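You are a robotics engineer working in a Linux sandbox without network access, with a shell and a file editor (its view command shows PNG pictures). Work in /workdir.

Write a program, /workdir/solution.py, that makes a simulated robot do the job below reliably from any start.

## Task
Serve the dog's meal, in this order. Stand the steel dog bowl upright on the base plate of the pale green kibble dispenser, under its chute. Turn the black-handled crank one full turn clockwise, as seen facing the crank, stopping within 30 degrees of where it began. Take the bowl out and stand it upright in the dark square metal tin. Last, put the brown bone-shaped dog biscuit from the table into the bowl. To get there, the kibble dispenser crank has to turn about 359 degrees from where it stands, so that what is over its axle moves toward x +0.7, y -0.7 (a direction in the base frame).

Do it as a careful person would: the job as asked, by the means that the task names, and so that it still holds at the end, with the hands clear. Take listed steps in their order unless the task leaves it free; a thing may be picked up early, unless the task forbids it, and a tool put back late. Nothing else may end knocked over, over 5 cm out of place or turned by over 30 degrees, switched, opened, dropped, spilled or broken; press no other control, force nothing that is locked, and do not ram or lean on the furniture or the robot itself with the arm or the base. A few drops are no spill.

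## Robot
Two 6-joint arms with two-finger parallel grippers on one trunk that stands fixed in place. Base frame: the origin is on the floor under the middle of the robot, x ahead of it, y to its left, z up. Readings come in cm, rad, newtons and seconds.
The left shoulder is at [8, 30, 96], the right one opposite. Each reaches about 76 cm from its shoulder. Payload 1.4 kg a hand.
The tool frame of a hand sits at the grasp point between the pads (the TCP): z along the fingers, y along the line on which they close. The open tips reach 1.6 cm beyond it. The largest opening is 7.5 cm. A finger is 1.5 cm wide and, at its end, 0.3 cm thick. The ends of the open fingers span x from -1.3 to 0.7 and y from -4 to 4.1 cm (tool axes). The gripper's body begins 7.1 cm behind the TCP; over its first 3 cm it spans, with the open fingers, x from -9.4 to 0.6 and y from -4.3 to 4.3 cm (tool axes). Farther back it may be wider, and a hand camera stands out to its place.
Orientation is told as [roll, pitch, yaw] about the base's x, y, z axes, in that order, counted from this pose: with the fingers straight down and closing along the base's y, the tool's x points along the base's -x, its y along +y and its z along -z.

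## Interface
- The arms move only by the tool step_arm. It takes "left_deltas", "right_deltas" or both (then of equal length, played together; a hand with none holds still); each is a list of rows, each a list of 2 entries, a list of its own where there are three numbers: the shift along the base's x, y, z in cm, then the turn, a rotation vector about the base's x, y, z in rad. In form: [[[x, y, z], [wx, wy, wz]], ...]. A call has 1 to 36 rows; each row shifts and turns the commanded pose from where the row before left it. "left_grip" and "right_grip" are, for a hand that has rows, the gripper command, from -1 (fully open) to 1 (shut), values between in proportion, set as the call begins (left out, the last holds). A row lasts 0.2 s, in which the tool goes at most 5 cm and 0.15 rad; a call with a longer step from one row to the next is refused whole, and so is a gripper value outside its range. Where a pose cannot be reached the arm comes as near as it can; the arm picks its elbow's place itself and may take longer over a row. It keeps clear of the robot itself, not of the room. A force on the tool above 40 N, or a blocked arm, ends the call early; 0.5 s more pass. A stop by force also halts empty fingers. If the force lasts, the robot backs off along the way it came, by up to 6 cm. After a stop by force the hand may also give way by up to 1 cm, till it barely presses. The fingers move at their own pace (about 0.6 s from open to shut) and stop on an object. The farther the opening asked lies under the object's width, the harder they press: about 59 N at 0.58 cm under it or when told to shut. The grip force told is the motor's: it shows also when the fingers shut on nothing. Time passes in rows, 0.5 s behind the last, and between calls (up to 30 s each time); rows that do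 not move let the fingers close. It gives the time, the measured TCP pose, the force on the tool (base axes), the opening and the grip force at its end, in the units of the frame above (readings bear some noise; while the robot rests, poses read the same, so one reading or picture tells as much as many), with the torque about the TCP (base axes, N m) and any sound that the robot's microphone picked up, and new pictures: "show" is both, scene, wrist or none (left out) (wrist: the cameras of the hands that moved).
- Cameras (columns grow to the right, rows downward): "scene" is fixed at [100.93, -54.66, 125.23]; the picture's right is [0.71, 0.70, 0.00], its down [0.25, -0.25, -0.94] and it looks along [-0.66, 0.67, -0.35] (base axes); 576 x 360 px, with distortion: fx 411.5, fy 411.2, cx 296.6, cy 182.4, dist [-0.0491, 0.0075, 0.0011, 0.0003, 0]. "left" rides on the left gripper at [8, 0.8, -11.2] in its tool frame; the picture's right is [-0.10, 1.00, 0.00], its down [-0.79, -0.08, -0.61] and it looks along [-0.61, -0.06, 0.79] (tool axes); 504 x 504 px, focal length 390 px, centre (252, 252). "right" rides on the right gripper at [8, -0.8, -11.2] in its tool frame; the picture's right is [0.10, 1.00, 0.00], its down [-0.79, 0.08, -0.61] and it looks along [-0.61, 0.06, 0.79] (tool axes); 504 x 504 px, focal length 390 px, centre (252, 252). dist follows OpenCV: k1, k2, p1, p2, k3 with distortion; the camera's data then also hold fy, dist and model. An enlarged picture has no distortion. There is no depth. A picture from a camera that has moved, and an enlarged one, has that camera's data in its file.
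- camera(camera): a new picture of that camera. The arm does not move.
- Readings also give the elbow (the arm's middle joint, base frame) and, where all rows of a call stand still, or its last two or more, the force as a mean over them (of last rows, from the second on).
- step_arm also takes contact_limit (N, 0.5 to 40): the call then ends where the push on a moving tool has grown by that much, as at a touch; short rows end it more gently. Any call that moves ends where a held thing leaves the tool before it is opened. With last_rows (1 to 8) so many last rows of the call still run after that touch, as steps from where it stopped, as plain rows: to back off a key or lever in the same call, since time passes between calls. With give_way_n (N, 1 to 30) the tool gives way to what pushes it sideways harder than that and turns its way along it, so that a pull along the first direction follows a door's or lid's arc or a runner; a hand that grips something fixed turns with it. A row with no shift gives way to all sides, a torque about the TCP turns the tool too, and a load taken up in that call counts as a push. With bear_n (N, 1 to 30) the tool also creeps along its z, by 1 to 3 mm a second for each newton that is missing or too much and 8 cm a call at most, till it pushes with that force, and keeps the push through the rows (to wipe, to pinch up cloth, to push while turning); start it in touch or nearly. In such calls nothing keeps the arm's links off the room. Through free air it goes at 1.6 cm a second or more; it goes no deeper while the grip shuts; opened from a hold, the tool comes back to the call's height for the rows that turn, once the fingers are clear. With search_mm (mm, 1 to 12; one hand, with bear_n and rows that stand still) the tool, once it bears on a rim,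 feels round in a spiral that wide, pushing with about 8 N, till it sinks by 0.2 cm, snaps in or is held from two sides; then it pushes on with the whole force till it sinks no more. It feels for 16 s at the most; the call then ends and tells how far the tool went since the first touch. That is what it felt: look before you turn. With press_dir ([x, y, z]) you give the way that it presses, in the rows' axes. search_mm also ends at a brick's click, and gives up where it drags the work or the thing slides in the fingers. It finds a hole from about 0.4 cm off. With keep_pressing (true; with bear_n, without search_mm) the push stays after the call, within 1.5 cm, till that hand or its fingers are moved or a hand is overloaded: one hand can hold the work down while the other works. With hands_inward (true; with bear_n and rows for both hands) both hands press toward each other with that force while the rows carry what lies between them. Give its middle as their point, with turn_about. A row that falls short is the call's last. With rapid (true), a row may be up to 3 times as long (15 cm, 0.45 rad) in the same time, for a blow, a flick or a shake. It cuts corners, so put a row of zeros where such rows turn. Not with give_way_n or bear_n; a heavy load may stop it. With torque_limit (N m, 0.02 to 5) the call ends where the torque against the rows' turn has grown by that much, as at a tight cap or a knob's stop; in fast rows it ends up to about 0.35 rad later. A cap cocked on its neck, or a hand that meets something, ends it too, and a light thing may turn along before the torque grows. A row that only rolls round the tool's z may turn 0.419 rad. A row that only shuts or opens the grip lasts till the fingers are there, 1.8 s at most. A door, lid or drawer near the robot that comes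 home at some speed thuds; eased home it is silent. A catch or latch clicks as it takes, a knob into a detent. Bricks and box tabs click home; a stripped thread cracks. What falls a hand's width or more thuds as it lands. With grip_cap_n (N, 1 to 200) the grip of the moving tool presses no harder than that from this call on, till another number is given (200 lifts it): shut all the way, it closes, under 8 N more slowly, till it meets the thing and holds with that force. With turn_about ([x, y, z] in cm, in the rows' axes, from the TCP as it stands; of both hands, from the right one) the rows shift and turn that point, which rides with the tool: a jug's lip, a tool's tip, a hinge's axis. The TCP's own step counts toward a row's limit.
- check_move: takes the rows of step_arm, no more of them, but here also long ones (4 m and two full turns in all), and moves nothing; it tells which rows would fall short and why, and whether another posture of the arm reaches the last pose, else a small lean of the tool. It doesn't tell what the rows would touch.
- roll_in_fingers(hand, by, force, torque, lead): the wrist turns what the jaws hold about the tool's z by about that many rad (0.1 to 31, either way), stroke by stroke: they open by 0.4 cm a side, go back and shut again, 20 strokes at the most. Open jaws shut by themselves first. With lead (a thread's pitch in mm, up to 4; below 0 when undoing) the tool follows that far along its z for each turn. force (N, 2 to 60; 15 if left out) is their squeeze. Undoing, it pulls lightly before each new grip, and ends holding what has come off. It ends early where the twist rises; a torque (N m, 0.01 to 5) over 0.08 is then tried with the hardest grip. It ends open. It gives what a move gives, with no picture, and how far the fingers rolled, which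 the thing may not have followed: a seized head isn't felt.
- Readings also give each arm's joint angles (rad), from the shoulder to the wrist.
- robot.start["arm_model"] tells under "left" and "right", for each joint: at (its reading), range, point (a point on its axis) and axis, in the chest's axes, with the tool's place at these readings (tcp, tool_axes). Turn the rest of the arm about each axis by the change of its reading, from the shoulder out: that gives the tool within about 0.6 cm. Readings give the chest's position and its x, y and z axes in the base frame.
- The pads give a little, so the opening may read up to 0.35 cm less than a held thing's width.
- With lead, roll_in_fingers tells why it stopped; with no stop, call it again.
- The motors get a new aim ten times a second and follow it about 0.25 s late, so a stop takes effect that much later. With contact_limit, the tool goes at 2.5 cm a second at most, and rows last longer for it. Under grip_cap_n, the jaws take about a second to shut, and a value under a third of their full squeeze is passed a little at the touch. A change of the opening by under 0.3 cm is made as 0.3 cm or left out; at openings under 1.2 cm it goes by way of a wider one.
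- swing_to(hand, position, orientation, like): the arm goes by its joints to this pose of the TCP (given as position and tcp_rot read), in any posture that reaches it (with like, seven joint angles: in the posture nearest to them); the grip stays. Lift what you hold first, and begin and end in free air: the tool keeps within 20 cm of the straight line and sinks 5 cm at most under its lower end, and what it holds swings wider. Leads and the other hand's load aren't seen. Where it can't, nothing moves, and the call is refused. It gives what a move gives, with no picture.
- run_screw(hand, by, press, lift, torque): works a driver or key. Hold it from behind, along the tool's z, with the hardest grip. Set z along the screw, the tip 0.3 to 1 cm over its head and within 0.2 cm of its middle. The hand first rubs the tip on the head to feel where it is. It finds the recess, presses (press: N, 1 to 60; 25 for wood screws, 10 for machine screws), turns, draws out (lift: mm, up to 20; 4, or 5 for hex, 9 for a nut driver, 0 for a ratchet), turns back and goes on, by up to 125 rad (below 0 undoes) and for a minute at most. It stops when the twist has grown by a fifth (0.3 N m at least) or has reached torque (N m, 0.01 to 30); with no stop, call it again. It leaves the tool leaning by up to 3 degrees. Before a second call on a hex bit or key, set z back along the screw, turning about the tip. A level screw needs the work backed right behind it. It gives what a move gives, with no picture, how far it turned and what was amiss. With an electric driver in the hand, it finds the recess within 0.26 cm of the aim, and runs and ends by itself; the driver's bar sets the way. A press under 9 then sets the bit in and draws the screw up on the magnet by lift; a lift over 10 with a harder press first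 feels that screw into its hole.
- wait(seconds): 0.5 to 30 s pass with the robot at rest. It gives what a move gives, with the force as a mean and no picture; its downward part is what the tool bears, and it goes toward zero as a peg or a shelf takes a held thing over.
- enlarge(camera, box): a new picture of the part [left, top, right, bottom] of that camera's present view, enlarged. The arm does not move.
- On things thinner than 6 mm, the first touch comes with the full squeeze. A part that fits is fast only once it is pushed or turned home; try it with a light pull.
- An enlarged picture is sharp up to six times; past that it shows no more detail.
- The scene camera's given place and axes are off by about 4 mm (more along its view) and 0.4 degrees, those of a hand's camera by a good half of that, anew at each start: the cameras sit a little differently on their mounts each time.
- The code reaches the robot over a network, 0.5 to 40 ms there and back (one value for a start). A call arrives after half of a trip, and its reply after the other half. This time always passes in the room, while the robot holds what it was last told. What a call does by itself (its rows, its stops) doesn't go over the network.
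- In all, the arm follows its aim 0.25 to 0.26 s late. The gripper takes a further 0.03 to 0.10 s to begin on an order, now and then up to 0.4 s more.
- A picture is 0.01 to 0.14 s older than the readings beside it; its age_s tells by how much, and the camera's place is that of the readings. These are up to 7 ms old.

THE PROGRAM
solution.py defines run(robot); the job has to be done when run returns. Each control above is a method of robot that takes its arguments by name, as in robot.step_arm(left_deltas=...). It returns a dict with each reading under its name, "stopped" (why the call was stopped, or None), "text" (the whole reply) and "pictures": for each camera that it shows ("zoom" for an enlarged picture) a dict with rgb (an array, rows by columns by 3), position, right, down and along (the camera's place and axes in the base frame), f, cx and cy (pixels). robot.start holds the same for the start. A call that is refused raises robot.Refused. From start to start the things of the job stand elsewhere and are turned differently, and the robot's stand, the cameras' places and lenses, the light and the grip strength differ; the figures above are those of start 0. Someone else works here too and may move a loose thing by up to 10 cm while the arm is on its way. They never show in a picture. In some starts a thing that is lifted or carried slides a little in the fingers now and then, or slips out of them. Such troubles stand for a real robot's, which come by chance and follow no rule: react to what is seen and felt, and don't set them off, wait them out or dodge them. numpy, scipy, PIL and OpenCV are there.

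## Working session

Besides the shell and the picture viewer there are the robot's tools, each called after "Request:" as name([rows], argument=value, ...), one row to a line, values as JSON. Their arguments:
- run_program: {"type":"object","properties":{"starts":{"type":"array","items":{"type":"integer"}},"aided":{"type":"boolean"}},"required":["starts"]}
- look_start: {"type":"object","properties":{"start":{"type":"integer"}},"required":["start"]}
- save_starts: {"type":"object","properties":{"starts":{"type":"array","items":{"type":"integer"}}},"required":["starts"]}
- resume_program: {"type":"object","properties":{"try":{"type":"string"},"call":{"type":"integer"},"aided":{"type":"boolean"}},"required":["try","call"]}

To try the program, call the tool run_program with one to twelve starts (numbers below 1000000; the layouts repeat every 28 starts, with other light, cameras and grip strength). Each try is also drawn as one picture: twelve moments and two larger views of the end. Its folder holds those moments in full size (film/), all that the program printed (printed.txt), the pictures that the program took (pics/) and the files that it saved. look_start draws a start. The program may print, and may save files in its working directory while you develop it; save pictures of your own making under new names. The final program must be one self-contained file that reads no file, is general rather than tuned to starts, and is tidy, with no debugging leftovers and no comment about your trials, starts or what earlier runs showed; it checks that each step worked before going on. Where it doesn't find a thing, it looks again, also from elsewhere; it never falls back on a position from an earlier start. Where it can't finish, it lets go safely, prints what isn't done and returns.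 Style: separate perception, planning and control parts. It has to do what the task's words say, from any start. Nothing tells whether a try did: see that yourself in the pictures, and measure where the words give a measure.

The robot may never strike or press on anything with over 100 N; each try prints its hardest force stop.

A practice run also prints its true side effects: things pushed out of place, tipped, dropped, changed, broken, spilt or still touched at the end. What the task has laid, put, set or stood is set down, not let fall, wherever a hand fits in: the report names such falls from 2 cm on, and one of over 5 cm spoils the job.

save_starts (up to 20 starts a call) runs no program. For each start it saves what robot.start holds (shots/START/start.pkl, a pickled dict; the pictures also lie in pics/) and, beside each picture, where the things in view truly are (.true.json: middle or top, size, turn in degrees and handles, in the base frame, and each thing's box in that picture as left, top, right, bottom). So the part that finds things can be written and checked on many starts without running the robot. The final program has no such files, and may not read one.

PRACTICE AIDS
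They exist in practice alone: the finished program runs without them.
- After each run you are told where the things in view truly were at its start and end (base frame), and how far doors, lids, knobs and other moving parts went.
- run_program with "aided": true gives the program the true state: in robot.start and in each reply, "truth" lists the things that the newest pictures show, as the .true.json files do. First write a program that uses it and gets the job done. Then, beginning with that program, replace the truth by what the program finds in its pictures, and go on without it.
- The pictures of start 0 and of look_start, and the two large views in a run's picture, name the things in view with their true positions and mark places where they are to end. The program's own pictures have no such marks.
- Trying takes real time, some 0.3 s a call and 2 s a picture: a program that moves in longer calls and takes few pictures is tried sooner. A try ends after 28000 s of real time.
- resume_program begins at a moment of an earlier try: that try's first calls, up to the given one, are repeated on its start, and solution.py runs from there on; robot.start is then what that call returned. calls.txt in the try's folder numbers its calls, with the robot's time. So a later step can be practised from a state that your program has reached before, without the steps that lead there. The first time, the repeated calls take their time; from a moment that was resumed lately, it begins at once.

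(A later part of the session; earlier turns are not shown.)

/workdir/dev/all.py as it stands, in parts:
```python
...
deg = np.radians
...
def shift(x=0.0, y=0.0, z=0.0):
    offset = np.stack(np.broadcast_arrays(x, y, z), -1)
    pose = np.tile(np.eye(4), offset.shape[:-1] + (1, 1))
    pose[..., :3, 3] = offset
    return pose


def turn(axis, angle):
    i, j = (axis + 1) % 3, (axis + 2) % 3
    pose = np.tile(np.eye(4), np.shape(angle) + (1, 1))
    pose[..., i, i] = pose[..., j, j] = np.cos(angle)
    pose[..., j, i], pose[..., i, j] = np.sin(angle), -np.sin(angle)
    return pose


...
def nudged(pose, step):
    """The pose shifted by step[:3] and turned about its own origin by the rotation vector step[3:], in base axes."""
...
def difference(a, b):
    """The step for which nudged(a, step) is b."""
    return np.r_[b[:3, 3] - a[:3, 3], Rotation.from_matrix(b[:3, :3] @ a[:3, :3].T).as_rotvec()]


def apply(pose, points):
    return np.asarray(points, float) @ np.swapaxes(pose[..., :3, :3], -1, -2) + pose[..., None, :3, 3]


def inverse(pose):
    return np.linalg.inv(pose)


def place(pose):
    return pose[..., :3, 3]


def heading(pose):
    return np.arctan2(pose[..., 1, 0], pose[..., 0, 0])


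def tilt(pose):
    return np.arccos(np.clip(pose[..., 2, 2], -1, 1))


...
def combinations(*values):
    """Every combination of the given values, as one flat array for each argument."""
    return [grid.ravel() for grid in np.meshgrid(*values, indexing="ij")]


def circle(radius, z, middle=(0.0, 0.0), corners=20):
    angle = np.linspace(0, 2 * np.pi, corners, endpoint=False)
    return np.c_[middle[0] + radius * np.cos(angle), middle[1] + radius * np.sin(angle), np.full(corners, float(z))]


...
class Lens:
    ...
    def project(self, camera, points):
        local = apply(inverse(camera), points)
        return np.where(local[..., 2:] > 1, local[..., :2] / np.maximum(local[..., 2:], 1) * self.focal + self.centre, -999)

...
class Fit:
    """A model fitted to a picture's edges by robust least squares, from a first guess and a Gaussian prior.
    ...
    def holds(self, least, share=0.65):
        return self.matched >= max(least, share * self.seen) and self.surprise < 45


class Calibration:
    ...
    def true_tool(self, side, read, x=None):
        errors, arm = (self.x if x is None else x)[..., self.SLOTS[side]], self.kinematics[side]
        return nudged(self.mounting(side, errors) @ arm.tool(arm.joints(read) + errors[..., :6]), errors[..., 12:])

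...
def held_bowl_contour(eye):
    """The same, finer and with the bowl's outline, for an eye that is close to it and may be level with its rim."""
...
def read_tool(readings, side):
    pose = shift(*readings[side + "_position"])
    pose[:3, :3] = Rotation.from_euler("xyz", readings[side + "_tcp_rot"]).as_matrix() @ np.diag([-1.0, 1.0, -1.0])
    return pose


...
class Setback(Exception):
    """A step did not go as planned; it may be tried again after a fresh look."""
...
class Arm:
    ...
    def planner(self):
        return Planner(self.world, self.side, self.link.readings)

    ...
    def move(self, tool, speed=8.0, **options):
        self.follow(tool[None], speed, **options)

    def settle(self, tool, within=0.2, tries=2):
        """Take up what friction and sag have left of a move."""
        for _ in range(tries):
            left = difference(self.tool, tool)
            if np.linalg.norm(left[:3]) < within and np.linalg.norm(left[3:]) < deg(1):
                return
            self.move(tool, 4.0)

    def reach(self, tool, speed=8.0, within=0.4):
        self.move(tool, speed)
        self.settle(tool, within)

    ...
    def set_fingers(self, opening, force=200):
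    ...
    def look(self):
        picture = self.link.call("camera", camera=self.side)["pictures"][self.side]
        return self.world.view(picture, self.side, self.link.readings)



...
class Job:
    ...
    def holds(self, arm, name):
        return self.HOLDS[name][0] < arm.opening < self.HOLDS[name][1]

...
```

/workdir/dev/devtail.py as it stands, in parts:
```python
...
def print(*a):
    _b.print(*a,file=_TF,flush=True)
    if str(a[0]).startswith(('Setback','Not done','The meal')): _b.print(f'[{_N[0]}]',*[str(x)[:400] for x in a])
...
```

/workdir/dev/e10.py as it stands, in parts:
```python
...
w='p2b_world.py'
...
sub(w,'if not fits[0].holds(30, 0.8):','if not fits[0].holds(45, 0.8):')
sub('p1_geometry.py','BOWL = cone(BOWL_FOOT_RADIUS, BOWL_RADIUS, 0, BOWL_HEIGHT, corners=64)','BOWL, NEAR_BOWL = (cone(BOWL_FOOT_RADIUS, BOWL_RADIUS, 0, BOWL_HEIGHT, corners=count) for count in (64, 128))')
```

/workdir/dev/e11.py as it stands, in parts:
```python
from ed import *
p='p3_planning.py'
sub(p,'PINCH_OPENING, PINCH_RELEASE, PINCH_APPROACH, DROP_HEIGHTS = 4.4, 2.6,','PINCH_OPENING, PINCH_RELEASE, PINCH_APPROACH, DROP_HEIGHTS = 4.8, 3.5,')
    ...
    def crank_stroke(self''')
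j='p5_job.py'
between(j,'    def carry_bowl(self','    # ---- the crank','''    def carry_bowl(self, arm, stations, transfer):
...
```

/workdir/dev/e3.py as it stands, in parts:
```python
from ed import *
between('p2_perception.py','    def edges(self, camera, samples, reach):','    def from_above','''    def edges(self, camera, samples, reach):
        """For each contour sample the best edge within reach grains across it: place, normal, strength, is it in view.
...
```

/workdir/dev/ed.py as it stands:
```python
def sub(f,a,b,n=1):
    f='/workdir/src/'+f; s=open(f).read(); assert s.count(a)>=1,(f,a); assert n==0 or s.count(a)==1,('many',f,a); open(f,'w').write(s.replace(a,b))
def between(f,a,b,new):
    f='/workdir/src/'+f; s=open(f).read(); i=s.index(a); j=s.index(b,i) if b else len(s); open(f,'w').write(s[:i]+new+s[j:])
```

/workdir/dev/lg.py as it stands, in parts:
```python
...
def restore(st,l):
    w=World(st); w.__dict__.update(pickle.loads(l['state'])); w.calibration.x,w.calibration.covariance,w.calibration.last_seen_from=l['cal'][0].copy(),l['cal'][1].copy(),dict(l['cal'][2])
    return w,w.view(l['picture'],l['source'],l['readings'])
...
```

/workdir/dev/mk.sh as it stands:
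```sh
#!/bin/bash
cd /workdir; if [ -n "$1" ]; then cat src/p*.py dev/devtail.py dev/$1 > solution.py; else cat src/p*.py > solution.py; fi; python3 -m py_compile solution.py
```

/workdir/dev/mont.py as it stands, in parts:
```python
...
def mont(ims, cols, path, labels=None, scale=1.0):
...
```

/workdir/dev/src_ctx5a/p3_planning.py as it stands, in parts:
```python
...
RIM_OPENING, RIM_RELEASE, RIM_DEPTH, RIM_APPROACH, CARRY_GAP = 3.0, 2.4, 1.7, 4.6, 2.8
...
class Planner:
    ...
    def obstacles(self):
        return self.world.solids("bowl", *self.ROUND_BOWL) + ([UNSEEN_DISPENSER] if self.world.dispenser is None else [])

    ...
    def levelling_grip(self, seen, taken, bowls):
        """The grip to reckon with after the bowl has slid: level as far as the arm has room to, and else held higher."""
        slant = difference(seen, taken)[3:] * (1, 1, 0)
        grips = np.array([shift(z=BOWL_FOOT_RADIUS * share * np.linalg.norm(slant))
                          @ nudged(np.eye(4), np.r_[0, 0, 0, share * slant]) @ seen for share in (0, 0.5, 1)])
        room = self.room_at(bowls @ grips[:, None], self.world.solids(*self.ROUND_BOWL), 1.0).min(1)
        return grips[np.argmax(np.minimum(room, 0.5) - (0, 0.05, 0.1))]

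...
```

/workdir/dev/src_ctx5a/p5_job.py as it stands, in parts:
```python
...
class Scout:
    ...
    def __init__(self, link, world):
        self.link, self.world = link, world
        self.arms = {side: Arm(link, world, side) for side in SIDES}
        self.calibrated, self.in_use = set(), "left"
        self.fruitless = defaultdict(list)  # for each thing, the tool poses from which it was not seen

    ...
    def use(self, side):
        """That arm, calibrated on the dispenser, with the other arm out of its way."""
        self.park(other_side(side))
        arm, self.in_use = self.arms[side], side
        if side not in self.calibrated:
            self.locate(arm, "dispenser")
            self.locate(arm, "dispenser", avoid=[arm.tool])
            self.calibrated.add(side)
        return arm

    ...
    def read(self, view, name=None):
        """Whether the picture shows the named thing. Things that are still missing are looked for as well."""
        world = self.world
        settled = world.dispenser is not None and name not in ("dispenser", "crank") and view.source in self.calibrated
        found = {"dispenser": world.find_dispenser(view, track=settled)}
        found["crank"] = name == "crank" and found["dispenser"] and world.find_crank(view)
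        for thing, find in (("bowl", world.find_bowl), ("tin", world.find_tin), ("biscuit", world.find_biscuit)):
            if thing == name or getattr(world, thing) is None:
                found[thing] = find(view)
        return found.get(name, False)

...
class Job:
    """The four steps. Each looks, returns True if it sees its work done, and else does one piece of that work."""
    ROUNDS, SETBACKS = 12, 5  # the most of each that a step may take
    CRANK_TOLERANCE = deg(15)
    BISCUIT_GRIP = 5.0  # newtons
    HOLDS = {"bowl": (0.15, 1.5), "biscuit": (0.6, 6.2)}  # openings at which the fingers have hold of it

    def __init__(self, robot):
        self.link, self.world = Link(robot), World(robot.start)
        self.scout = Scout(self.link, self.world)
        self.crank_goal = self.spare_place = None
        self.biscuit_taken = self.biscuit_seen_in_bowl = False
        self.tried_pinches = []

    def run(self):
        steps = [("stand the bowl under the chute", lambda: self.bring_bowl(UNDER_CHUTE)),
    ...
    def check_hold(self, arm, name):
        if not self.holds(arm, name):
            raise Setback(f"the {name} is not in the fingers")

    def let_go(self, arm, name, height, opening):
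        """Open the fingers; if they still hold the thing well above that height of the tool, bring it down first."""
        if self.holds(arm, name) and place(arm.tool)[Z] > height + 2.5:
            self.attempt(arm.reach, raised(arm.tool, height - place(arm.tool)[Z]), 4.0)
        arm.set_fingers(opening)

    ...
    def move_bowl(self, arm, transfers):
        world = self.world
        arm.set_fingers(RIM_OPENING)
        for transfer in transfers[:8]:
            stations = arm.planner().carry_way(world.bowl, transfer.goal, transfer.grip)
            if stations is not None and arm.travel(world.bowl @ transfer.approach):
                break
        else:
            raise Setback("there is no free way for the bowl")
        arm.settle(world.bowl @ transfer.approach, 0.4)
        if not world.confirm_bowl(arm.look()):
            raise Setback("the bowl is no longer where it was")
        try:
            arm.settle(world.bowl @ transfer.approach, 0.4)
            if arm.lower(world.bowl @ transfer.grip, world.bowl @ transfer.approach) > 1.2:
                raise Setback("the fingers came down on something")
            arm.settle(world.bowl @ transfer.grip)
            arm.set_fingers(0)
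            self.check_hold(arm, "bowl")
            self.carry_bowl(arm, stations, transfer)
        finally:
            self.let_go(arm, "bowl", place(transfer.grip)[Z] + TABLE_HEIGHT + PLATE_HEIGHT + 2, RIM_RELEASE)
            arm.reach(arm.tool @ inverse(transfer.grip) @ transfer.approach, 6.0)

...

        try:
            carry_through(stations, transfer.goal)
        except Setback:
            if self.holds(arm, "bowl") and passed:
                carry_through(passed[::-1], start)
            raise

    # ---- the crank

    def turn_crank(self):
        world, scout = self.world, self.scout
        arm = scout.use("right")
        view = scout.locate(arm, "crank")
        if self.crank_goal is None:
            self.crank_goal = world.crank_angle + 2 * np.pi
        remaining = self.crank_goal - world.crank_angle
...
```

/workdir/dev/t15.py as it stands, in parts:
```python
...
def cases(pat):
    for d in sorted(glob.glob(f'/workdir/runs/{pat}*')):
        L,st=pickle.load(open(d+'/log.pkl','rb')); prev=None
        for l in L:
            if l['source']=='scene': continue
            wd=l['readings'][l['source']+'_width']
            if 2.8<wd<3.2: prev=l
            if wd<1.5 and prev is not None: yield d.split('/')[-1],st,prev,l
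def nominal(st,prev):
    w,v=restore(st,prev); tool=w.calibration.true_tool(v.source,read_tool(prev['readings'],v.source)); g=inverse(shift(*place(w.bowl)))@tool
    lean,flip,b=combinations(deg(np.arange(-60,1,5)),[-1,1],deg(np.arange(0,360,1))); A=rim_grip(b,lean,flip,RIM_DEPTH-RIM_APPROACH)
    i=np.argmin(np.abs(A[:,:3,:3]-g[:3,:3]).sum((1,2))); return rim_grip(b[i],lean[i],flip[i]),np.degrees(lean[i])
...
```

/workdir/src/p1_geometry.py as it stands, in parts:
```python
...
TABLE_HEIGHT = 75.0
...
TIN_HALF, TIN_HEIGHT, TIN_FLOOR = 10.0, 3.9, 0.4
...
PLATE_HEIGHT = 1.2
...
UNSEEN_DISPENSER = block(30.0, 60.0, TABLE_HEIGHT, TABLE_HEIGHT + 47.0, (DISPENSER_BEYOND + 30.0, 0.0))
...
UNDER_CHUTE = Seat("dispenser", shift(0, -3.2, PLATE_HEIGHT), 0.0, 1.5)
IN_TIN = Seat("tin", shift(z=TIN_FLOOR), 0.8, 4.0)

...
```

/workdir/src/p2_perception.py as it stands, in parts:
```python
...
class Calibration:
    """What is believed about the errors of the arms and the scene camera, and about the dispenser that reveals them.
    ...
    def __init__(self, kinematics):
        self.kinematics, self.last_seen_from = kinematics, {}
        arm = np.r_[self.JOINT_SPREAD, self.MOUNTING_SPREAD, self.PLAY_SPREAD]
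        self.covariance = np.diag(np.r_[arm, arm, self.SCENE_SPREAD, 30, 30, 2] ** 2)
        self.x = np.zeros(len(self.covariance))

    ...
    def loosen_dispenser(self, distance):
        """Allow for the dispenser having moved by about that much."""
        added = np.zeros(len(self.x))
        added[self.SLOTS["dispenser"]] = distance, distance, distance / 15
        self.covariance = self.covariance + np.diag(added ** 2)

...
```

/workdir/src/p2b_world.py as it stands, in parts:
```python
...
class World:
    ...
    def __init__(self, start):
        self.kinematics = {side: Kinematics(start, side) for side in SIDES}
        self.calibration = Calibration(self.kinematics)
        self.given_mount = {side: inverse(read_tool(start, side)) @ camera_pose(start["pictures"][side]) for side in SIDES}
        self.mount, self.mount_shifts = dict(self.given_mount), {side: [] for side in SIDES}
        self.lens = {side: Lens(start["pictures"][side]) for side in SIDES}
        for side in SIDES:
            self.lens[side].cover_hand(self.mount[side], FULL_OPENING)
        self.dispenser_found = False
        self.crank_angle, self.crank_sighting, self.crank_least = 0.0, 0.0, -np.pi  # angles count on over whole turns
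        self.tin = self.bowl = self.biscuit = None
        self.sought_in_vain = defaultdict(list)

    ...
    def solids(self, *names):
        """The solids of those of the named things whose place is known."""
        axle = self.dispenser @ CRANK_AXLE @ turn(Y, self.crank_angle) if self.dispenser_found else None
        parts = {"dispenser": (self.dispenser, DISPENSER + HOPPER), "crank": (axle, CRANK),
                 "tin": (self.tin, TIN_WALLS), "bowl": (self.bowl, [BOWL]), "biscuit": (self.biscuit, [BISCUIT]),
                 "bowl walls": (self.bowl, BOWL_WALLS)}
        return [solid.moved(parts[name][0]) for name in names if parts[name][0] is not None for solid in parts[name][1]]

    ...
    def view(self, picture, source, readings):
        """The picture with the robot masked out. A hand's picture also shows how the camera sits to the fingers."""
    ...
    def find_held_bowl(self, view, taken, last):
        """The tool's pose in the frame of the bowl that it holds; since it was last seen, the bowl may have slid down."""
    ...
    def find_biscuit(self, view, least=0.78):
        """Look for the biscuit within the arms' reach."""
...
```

View /workdir/dev/a.png

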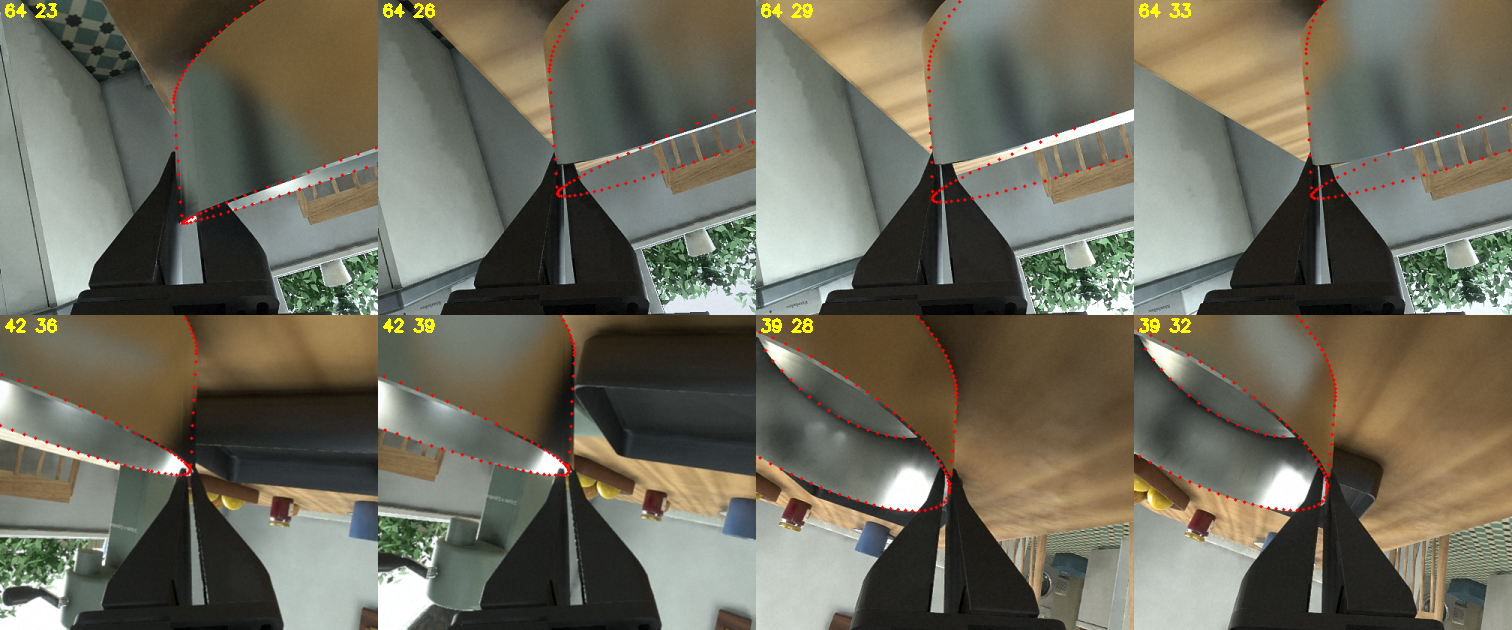

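```bash
cd /workdir/dev; cat > t35.py <<'E'
from t15 import *
ims=[];names=[]
for pat,ns in (('030_start64',[26,29,33,35,36,37,38]),):
  for name,st,prev,l in cases(pat):
    if l['n'] not in ns: continue
    g,lean=nominal(st,prev); w,v=restore(st,l)
    tool=w.calibration.true_tool(v.source,read_tool(l['readings'],v.source)); b=l['truth']['dog food bowl']
    scene=lambda x:(w.mount[v.source], nudged(np.eye(4), x) @ inverse(g))
    H=np.array([1.5,0.2,1.5,deg(10),deg(12),deg(6)])
    fits=[]
    for az in deg(np.arange(0,360,15)):
        B=shift(*b['centre'])@turn(Z,az)@turn(X,deg(b['tilt']))@turn(Z,-az)@shift(z=-2.8)
        # keep yaw like nominal
        B=B@turn(Z,heading(tool@inverse(g))-heading(B))
        x=difference(np.eye(4),inverse(tool)@B@g)
        f=Fit(v,scene,lambda camera,pose: held_bowl_contour(place(inverse(pose)@camera)),x,x,np.diag((H/2)**2),(9,7,5,4,3,3)); fits.append((f,x))
    fits.sort(key=lambda a:-(a[0].matched-0.5*(a[0].seen-a[0].matched+a[0].surprise)))
    print(name,l['n'],b)
    for f,x in fits[:3]:
        p=tool@f.pose
        print('    ',f.matched,f.seen,f'{f.surprise:.0f}',f.x[:3].round(1),np.degrees(f.x[3:]).round(),'from',x[:3].round(1),np.degrees(x[3:]).round(),'slide',(inverse(f.pose)[2,3]-g[2,3]).round(1),'err',(apply(p,[(0,0,2.8)])[0]-b['centre']).round(1),f"tilt {np.degrees(tilt(p)):.0f} true {b.get('tilt')}")
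    f=fits[0][0]; im=v.rgb.copy()
    for q in v.project(f.camera,apply(f.pose,held_bowl_contour(place(inverse(f.pose)@f.camera))[:,0])): cv2.circle(im,(int(q[0]),int(q[1])),2,(255,0,0),-1)
    ims.append(im[:420]); names.append(f"{name[9:]} {l['n']}")
mont(ims,4,'a.png',names,0.75)
E
python3 t35.py
```

```text
030_start64 26 {'name': 'dog food bowl', 'centre': [45.5, 4.9, 79.6], 'size': [15.0, 15.0, 5.6], 'yaw': 30.0, 'tilt': 17, 'foot_top_z': [74.3, 85.0]}
     25 35 4 [ 1.5 -0.2  2.2] [ 5. 16. -1.] from [ 1.1 -0.2  1.7] [11. 15. -5.] slide 2.3 err [0.3 0.2 0.2] tilt 15 true 17
     21 37 2 [ 1.4 -0.4  2.4] [ 6. 17.  1.] from [ 1.5 -0.5  1.9] [ 9. 17. -1.] slide 2.4 err [ 0.4 -0.2  0.1] tilt 16 true 17
     21 37 2 [ 1.4 -0.9  2.4] [ 5. 15.  5.] from [ 2.3 -0.9  2.5] [ 3. 18.  5.] slide 2.5 err [ 0.4 -0.7  0.4] tilt 15 true 17
030_start64 29 {'name': 'dog food bowl', 'centre': [48.2, 4.2, 79.5], 'size': [15.0, 15.0, 5.6], 'yaw': 30.0, 'tilt': 18, 'foot_top_z': [73.8, 85.3]}
     19 35 3 [ 1.4 -0.4  2.3] [ 6. 16. -0.] from [ 1.3 -0.5  1.6] [ 9. 14. -3.] slide 2.3 err [ 0.5 -0.1  0. ] tilt 17 true 18
     18 37 1 [ 1.4 -0.7  2.3] [ 6. 16.  2.] from [ 1.7 -0.7  1.9] [ 7. 17.  0.] slide 2.4 err [ 0.5 -0.4  0.1] tilt 17 true 18
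     16 36 1 [ 1.3 -0.9  2.2] [ 6. 15.  4.] from [ 2.1 -0.9  2.2] [ 4. 18.  4.] slide 2.4 err [ 0.4 -0.7  0.2] tilt 16 true 18
030_start64 33 {'name': 'dog food bowl', 'centre': [54.6, 2.0, 79.5], 'size': [15.0, 15.0, 5.6], 'yaw': 28.0, 'tilt': 18, 'foot_top_z': [73.8, 85.3]}
     17 36 1 [ 1.3 -0.8  2.3] [ 7. 16.  1.] from [ 1.4 -0.8  1.9] [ 8. 17. -0.] slide 2.3 err [ 0.4 -0.4  0.1] tilt 17 true 18
     17 38 1 [ 1.3 -1.   2.4] [ 6. 16.  4.] from [ 1.9 -1.   2.2] [ 5. 18.  3.] slide 2.4 err [ 0.5 -0.7  0.2] tilt 16 true 18
     12 37 0 [ 2.1 -1.2  2.5] [ 3. 21.  6.] from [ 2.3 -1.2  2.5] [ 1. 18.  6.] slide 3.1 err [ 0.1 -0.1 -0.1] tilt 20 true 18
030_start64 37 {'name': 'dog food bowl', 'centre': [59.4, 2.3, 81.7], 'size': [15.0, 15.0, 5.6], 'yaw': 29.0, 'tilt': 10, 'foot_top_z': [77.1, 86.3]}
     28 34 3 [ 1.4 -0.4  2.3] [ 2. 17. -0.] from [ 1.3 -0.5  1.9] [ 7. 15. -4.] slide 2.3 err [0.3 0.1 0.5] tilt 6 true 10
     28 34 4 [ 1.4 -0.3  2.2] [ 1. 16. -1.] from [ 1.3 -0.4  1.8] [ 7. 13. -5.] slide 2.3 err [0.2 0.3 0.5] tilt 6 true 10
     26 33 5 [ 1.3 -0.3  2. ] [ 1. 15. -1.] from [ 1.3 -0.4  1.7] [ 6. 10. -5.] slide 2.2 err [0.1 0.4 0.7] tilt 5 true 10
```

View /workdir/dev/a.png

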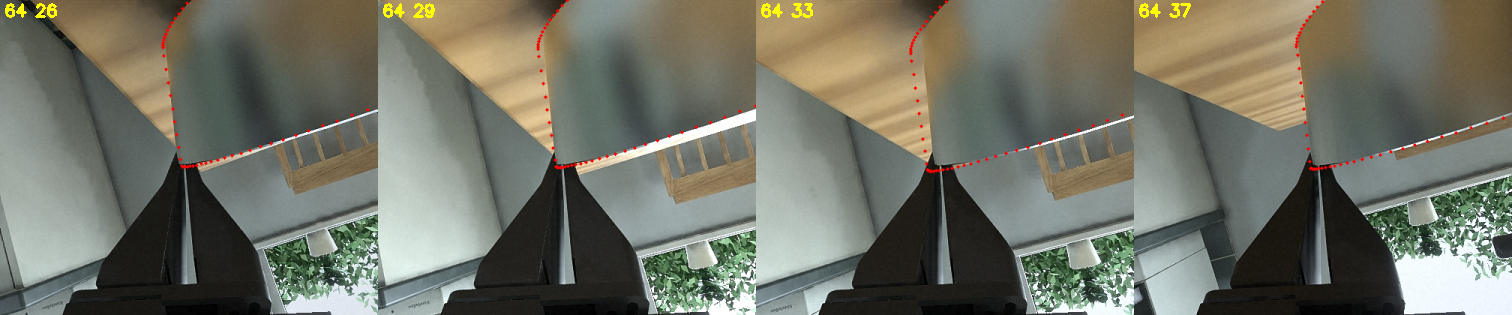

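```bash
cd /workdir; cat runs/0[123]*/trace.txt | grep held | awk '{for(i=1;i<=NF;i++){if($i=="w")w=$(i+1); if($i=="slide")sl=$(i+1)}; if(w!="" && w<0.36) print w, (sl>1.5?"slid":"ok")}' | sort -n | uniq -c; cat runs/0[123]*/trace.txt | grep shut | awk '{print $NF}' | sort -n | head -20 | tr '\n' ' '; ls runs | sed 's/_start.*//' | uniq -c | tail -14
```

```text
      1 0.2 ok
      4 0.2 slid
      1 0.21 ok
      7 0.21 slid
      8 0.22 slid
     14 0.25 ok
     11 0.25 slid
     21 0.26 ok
      1 0.26 slid
     13 0.27 ok
     28 0.28 ok
     14 0.29 ok
      9 0.3 ok
     22 0.32 ok
      1 0.33 ok
     11 0.35 ok
0.0 0.0 0.0 0.0 0.0 0.0 0.0 0.0 0.0 0.25 0.25 0.26 0.26 0.27 0.28 0.28 0.29 0.3 0.3 0.32       4 015
      1 017
      1 018
      1 019
      8 020
     12 021
      1 022
      1 023
      1 024
     12 025
     12 026
     12 030
```

```bash
cd /workdir/dev; cat > e12.py <<'E'
from ed import *
between('p2b_world.py','    def find_held_bowl(self','    def find_biscuit(','''    def find_held_bowl(self, view, taken, last, at_tips):
        """The tool's pose in the frame of the bowl that it holds; since it was last seen, the bowl may have slid down."""
        def scene(x):
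            return self.mount[view.source], nudged(np.eye(4), x) @ inverse(taken)

        def fitted(guess):
            return Fit(view, scene, lambda camera, pose: held_bowl_contour(place(inverse(pose) @ camera)),
                       guess, np.zeros(6), np.diag(self.HELD ** 2), (9, 7, 5, 4, 3, 3))

        def slide(tool):
            return tool[Z, 3] - taken[Z, 3]

        def as_felt(tool):
            return not at_tips or slide(tool) > 2.0

        def merit(fit):
            return fit.matched - 0.5 * (fit.seen - fit.matched + fit.surprise) if as_felt(inverse(fit.pose)) else -np.inf

        best = fitted(difference(np.eye(4), inverse(last) @ taken))
        if not (best.holds(45, 0.8) and as_felt(last)):
            downs, swings = combinations(np.arange(slide(last) + 0.7, 3.3, 0.6), deg([-16, -8, 0, 8, 16]))
            fits = [fitted(np.r_[-down * taken[Z, :3], 0, swing, 0]) for down, swing in zip(downs, swings)]
            lower = [fit for fit in fits if slide(inverse(fit.pose)) > slide(last) + 0.5 and merit(fit) > merit(best) + 4]
            best = max(lower, key=merit, default=best)
        if best.holds(14, 0.5) and as_felt(inverse(best.pose)):
            return inverse(best.pose)
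        return last if as_felt(last) else shift(z=2.8) @ taken

''')
E
python3 e12.py; cat > t36.py <<'E'
from t15 import *
for pat in sys.argv[1:]:
  pp=None
  for name,st,prev,l in cases(pat):
    g,lean=nominal(st,prev); w,v=restore(st,l); t=time.time()
    if prev is not pp: last=g
    pp=prev; wd=l['readings'][l['source']+'_width']; r=w.find_held_bowl(v,g,last,wd<0.235); ns=r is last; last=r
    tool=w.calibration.true_tool(v.source,read_tool(l['readings'],v.source)); p=tool@inverse(r); b=l['truth']['dog food bowl']
    print(name,l['n'],f'lean {lean:.0f} w {wd}','NOT' if ns else '',f'slide {r[2,3]-g[2,3]:.1f}','err',(apply(p,[(0,0,2.8)])[0]-b['centre']).round(1),f"tilt {np.degrees(tilt(p)):.0f} true {b.get('tilt')} {time.time()-t:.1f}s")
E
python3 t36.py 030_start64 030_start42 025_start39
```

```text
030_start64 23 lean -45 w 0.68  slide -0.3 err [0.2 0.1 0.2] tilt 3 true 4 0.6s
030_start64 26 lean -45 w 0.2  slide 2.8 err [0.  0.1 0.3] tilt 2 true 17 0.5s
030_start64 29 lean -45 w 0.21  slide 2.6 err [-0.3  1.5  0.4] tilt 5 true 18 0.0s
030_start64 33 lean -45 w 0.2 NOT slide 2.6 err [-0.2  1.6  0.4] tilt 4 true 18 0.0s
030_start64 37 lean -45 w 0.2 NOT slide 2.6 err [-0.3  1.4  0.2] tilt 6 true 10 0.1s
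030_start64 40 lean -45 w 0.2 NOT slide 2.6 err [-0.3  1.5  0.3] tilt 5 true 11 0.0s
030_start64 42 lean -45 w 0.2 NOT slide 2.6 err [-0.2  1.5  0.3] tilt 5 true 11 0.0s
030_start42 33 lean -50 w 0.38 NOT slide 0.0 err [-0.1 -0.7 -0. ] tilt 3 true 3 0.4s
030_start42 36 lean -50 w 0.21  slide 2.9 err [-0.8 -0.3  0.3] tilt 4 true 7 0.5s
030_start42 39 lean -50 w 0.21  slide 2.6 err [-0.3 -0.1  0.5] tilt 3 true 3 0.0s
030_start42 43 lean -50 w 0.21  slide 2.8 err [-0.9 -0.1  0.5] tilt 3 true 1 0.1s
030_start42 46 lean -50 w 0.21  slide 2.8 err [-0.4 -0.3  0.1] tilt 4 true 4 0.0s
030_start42 49 lean -50 w 0.21  slide 2.9 err [-0.  -0.4  0. ] tilt 1 true 1 0.0s
030_start42 51 lean -50 w 0.21  slide 2.9 err [ 0.  -0.5  0.2] tilt 0 true 1 0.0s
030_start42 53 lean -50 w 0.21  slide 3.0 err [ 0.5 -0.6  0.1] tilt 6 true 5 0.0s
030_start42 153 lean -20 w 0.28  slide 0.3 err [ 0.4  0.1 -0.1] tilt 2 true 3 0.0s
030_start42 157 lean -20 w 0.28  slide 0.3 err [ 0.3  0.1 -0.1] tilt 1 true 0 0.5s
030_start42 160 lean -20 w 0.28  slide 0.3 err [ 0.3  0.3 -0. ] tilt 1 true 2 0.5s
030_start42 162 lean -20 w 0.28  slide 0.3 err [ 0.4  0.3 -0.1] tilt 1 true 1 0.5s
030_start42 164 lean -20 w 0.28  slide 0.3 err [ 0.3  0.4 -0. ] tilt 0 true 1 0.5s
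030_start42 166 lean -20 w 0.28  slide 0.2 err [0.3 0.2 0.1] tilt 0 true 1 0.5s
030_start42 168 lean -20 w 0.28  slide 0.2 err [0.3 0.2 0.1] tilt 0 true 0 0.6s
030_start42 170 lean -20 w 0.28  slide 0.3 err [0.3 0.4 0. ] tilt 1 true 1 0.0s
030_start42 173 lean -20 w 0.28  slide 0.3 err [0.4 0.4 0.1] tilt 0 true 2 0.0s
025_start39 28 lean -40 w 0.22  slide 2.5 err [0.1 0.3 0.1] tilt 5 true 4 0.7s
025_start39 32 lean -40 w 0.22  slide 2.5 err [ 0.4 -0.  -0. ] tilt 1 true 0 0.0s
025_start39 35 lean -40 w 0.22  slide 2.5 err [ 0.3 -0.  -0. ] tilt 0 true 0 0.0s
025_start39 37 lean -40 w 0.22  slide 2.5 err [ 0.3 -0.  -0.1] tilt 0 true 1 0.0s
025_start39 39 lean -40 w 0.22  slide 2.5 err [ 0.3 -0.1 -0.1] tilt 0 true 1 0.2s
025_start39 41 lean -40 w 0.22  slide 2.5 err [ 0.3 -0.1  0. ] tilt 0 true 1 0.0s
025_start39 43 lean -40 w 0.22  slide 2.5 err [ 0.4 -0.  -0. ] tilt 0 true 0 0.0s
025_start39 45 lean -40 w 0.22  slide 2.5 err [ 0.4  0.1 -0. ] tilt 0 true 1 0.0s
025_start39 150 lean -50 w 0.61  slide -0.0 err [0.3 0.4 0.1] tilt 3 true 2 0.5s
025_start39 154 lean -50 w 0.61  slide -0.1 err [ 0.2 -0.3  0.4] tilt 2 true 2 0.7s
025_start39 157 lean -50 w 0.61  slide -0.2 err [ 0.4 -0.5  0.3] tilt 2 true 2 0.4s
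025_start39 160 lean -50 w 0.61  slide -0.1 err [0.3 0.2 0.2] tilt 5 true 5 0.5s
025_start39 164 lean -50 w 0.61  slide -0.2 err [ 0.2 -0.1  0.3] tilt 2 true 0 0.5s
025_start39 167 lean -50 w 0.61  slide -0.1 err [0.3 0.2 0.4] tilt 4 true 3 0.5s
025_start39 171 lean -50 w 0.61  slide 0.5 err [ 0.7 -1.5 -0.3] tilt 5 true 1 0.4s
025_start39 174 lean -50 w 0.61  slide -0.2 err [0.2 0.  0.2] tilt 2 true 1 0.3s
025_start39 177 lean -50 w 0.61  slide -0.2 err [0.  0.3 0.4] tilt 1 true 2 0.5s
025_start39 180 lean -50 w 0.61  slide -0.0 err [0.  0.6 0.2] tilt 0 true 1 0.5s
```

```bash
cd /workdir/dev; cat > e12.py <<'E'
from ed import *
sub('p1_geometry.py','shift(z=TIN_FLOOR), 0.8, 4.0)','shift(z=TIN_FLOOR), 0.4, 4.0)')
sub('p2_perception.py','''        self.kinematics, self.last_seen_from = kinematics, {}
''','''        self.kinematics, self.last_seen_from, self.done = kinematics, {}, set()
''')
sub('p2b_world.py','''        self.dispenser_found = False
        self.crank_angle,''','''        self.dispenser_found, self.maybe_dispenser = False, [UNSEEN_DISPENSER]
        self.crank_angle,''')
sub('p2b_world.py','''            self.dispenser_found = False
            self.calibration.loosen_dispenser(30)
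''','''            self.maybe_dispenser = [UNSEEN_DISPENSER] + self.solids("dispenser", "crank")
            self.dispenser_found, self.calibration = False, Calibration(self.kinematics)
''')
sub('p3_planning.py','''([UNSEEN_DISPENSER] if self.world.dispenser is None else [])''','''(self.world.maybe_dispenser if self.world.dispenser is None else [])''')
sub('p5_job.py','''        self.calibrated, self.in_use = set(), "left"
''','''        self.in_use = "left"
''')
sub('p5_job.py','if side not in self.calibrated:','if side not in self.world.calibration.done:')
sub('p5_job.py','self.calibrated.add(side)','self.world.calibration.done.add(side)')
sub('p5_job.py','''        settled = world.dispenser is not None and name not in ("dispenser", "crank") and view.source in self.calibrated
''','''        settled = name not in ("dispenser", "crank") and view.source in world.calibration.done
''')
between('p5_job.py','''        try:
            arm.settle(world.bowl @ transfer.approach, 0.4)
            if arm.lower''','''    # ---- the crank''','''        self.slide = 0.0
        try:
            arm.settle(world.bowl @ transfer.approach, 0.4)
            if arm.lower(world.bowl @ transfer.grip, world.bowl @ transfer.approach) > 1.2:
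                raise Setback("the fingers came down on something")
            arm.settle(world.bowl @ transfer.grip)
            arm.set_fingers(0)
            self.check_hold(arm, "bowl")
            self.carry_bowl(arm, stations, transfer)
        finally:
            self.let_go(arm, "bowl", place(transfer.grip)[Z] + self.slide + TABLE_HEIGHT + PLATE_HEIGHT + 2, RIM_RELEASE)
            rise = difference(arm.tool, arm.tool @ inverse(transfer.grip) @ transfer.approach)
            arm.reach(nudged(arm.tool, rise * (1 - max(self.slide, 0) / 6)), 6.0)
            world.calibration.loosen_dispenser(0.3)

    def carry_bowl(self, arm, stations, transfer):
        """Carry the held bowl along the stations and stand it down; after a setback, take it back the way it came."""
        world, start, seen, passed = self.world, self.world.bowl, transfer.grip, []
        tips_opening = min(self.BOWL_AT_TIPS, arm.opening - 0.025)

        def carry_through(stations, end, last_to_turn_back_at=-1):
            nonlocal seen
            for i, station in enumerate(stations):
                ahead, world.bowl = np.array([*stations[i:], end]), shift(*place(station)[:2], TABLE_HEIGHT)
                arm.move(station @ arm.planner().levelling_grip(seen, transfer.grip, ahead), 6.0)
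                passed.append(station)
                self.check_hold(arm, "bowl")
                seen = world.find_held_bowl(arm.look(), transfer.grip, seen, arm.opening < tips_opening)
                self.slide = place(seen)[Z] - place(transfer.grip)[Z]
                if self.slide > 1.8 and i <= last_to_turn_back_at:
                    raise Setback("the bowl has slid down in the fingers")
                grip = arm.planner().levelling_grip(seen, transfer.grip, ahead)
                arm.settle(station @ grip, 0.3 if i == len(stations) - 1 else 0.7)
                if np.linalg.norm(difference(station @ grip, arm.tool)[:3]) > 2.5:
                    raise Setback("the bowl has met something on its way")
            if arm.lower(end @ grip, stations[-1] @ grip, 0.7, 3.0) > 1.8:
                raise Setback("the bowl came down on something")
            world.bowl = shift(*place(end))

        try:
            carry_through(stations, transfer.goal, len(stations) / 2)
        except Setback:
            if self.holds(arm, "bowl") and passed:
                carry_through(passed[::-1], start)
            raise

''')
sub('p5_job.py','''    HOLDS = {"bowl": (0.15, 1.5), "biscuit": (0.6, 6.2)}  # openings at which the fingers have hold of it
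''','''    HOLDS = {"bowl": (0.15, 1.5), "biscuit": (0.6, 6.2)}  # openings at which the fingers have hold of it
    BOWL_AT_TIPS = 0.235  # the fingers close this far only when the bowl hangs by the very edge of its rim
''')
sub('p5_job.py','''        self.crank_goal = self.spare_place = None
''','''        self.crank_goal = self.spare_place = None
        self.slide = 0.0  # how far the held bowl has slid down
''')
E
python3 e12.py; grep -n "calibrated" ../src/*.py; cat t26.py; (timeout 550 python3 t26.py 1 60 > t26a.out 2>&1 &); timeout 560 python3 t26.py 2 60 > t26b.out 2>&1; tail -n 8 t26a.out t26b.out
```

```text
../src/p5_job.py:30:        """That arm, calibrated on the dispenser, with the other arm out of its way."""
from t12 import *
import sys
rng=np.random.default_rng(int(sys.argv[1])); bad=0;n=0
for k in range(int(sys.argv[2])):
  for s in range(28):
    st,w,o=setup(s)
    for side in SIDES: w.calibration.x[Calibration.SLOTS[side]][:6]=rng.normal(size=6)*Calibration.JOINT_SPREAD*1.2
    w.calibration.x[-3:]+=rng.normal(size=3)*(0.5,0.5,0.02); o=w.dispenser
    st=parked(w,st); b=w.bowl
    while True:
        a=rng.uniform(0,6.28); p=place(b)+rng.uniform(0,10)*np.array([np.cos(a),np.sin(a),0])
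        if p[0]>27 and min(x.distance(p[None]+(0,0,.5))[0] for x in [TIN.moved(w.tin),PLATE.moved(w.dispenser),BISCUIT.moved(w.biscuit)])>7.6: break
    w.bowl=home=shift(*p); out=[]; use='left'; fail=False; top=0
    for seat in (UNDER_CHUTE,IN_TIN):
        for _ in range(3):
            P={q:Planner(w,q,st) for q in SIDES}
            T,direct=plan_bowl_move(w,P.values(),seat,home,use)
            if not T: out.append('NONE'); fail=True; break
            for i,t in enumerate(T[:8]):
                c=P[t.side].carry_way(w.bowl,t.goal,t.grip); f=c is not None and P[t.side].free_way(w.bowl@t.approach)
                if f: break
            fail|=not f or t.risk>3.5
            out.append(d(t)+(f' (#{i})' if i else '')+('' if f else ' NOWAY')+('' if direct else ' SPOT')+('' if c is None else f' top {c[:,2,3].max()-75:.1f}')); w.bowl=shift(*place(t.goal)[:2]+rng.normal(size=2)*0.5,place(t.goal)[2]); use=t.side
            if direct: break
        if seat is UNDER_CHUTE:
            w.crank_angle=0; ls=[]
            for _ in range(5):
                if w.crank_angle>deg(345): break
                r=Planner(w,'right',st).crank_stroke(2*np.pi-w.crank_angle)
                if r is None or Planner(w,'right',st).free_way(w.dispenser@shift(y=-7)@fork(w.crank_angle,*r[1:])) is None: ls.append('X'); fail=True; break
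                w.crank_angle+=r[0]+rng.normal()*deg(6); ls.append(round(np.degrees(r[0])))
            out.append(str(ls)); fail|=len(ls)>3
        use='right'
    n+=1; bad+=fail
    print('BAD' if fail else 'ok',s,p.round(1),' | '.join(out),flush=True)
print(bad,n)
==> t26a.out <==
ok 1 [48.3  3.5 75. ] r risk 0.4 lean 47 brg 141 sw 0 top 4.0 | [180, 181] | l risk 1.4 lean 56 brg 201 sw -10 top 7.5
ok 2 [40.2 -0.1 75. ] l risk 0.4 lean 47 brg 224 sw 0 top 4.0 | [180, 173] | l risk 0.6 lean 47 brg 224 sw -20 top 7.2
ok 3 [42.5 -2.9 75. ] r risk 0.4 lean 47 brg 136 sw 0 top 4.0 | [180, 179] | r risk 1.7 lean 61 brg 167 sw 0 top 7.5
ok 4 [30.2 15.8 75. ] l risk 0.7 lean 51 brg 45 sw 25 top 4.5 | [180, 174] | r risk 0.5 lean 37 brg 149 sw 5 top 7.5
ok 5 [42.7  8.7 75. ] l risk 0.4 lean 47 brg 204 sw 0 top 4.0 | [180, 180] | l risk 0.5 lean 47 brg 204 sw -10 top 7.5
ok 6 [38.  14.9 75. ] l risk 0.4 lean 47 brg 224 sw 0 top 4.0 | [180, 181] | l risk 0.8 lean 47 brg 229 sw -35 top 7.5
ok 7 [36.9 -9.5 75. ] r risk 0.4 lean 42 brg 143 sw 0 top 4.0 | [180, 177] | r risk 0.8 lean 51 brg 150 sw 20 top 7.5
ok 8 [32.4  8.8 75. ] l risk 0.7 lean 47 brg 164 sw 40 top 4.0 | [180, 185] | l risk 0.8 lean 47 brg 229 sw -40 top 7.5

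==> t26b.out <==
ok 25 [42.2  4.7 75. ] l risk 0.8 lean 56 brg 216 sw 5 top 4.0 | [180, 183] | l risk 0.8 lean 51 brg 215 sw -15 top 7.5
ok 26 [38.7 -4.1 75. ] r risk 0.4 lean 42 brg 143 sw 0 top 4.0 | [180, 186] | l risk 1.1 lean 56 brg 104 sw -15 (#1) top 7.5
ok 27 [45.7  8.5 75. ] l risk 0.9 lean 56 brg 216 sw 0 top 4.0 | [180, 176] | l risk 0.8 lean 51 brg 210 sw -10 top 7.5
ok 0 [31.7  5.6 75. ] l risk 0.8 lean 47 brg 154 sw 50 top 4.0 | [180, 168] | l risk 0.5 lean 37 brg 216 sw -20 top 7.5
ok 1 [44.7  7.2 75. ] r risk 0.4 lean 47 brg 141 sw 0 top 4.0 | [180, 180] | r risk 0.4 lean 47 brg 136 sw 0 SPOT top 4.0 | l risk 0.0 lean 24 brg 182 sw 0 top 7.5
ok 2 [37.7  5.  75. ] l risk 0.5 lean 47 brg 204 sw 0 top 4.2 | [180, 177] | l risk 0.6 lean 47 brg 204 sw 0 top 7.5
ok 3 [ 44. -10.  75.] r risk 0.4 lean 47 brg 141 sw 0 top 4.0 | [180, 170] | r risk 1.4 lean 61 brg 147 sw 25 top 7.5
ok 4 [35.1  7.9 75. ] r risk 0.0 lean 24 brg 143 sw 0 top 5.6 | [180, 169] | r risk 0.7 lean 42 brg 143 sw 5 top 7.1
```

```bash
cd /workdir/dev; cat t26a.out t26b.out | wc -l; grep -h BAD t26a.out t26b.out | cut -c1-220; grep -c SPOT t26a.out t26b.out; ./mk.sh none.py; cat none.py
```

```text
238
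t26a.out:8
t26b.out:7
```

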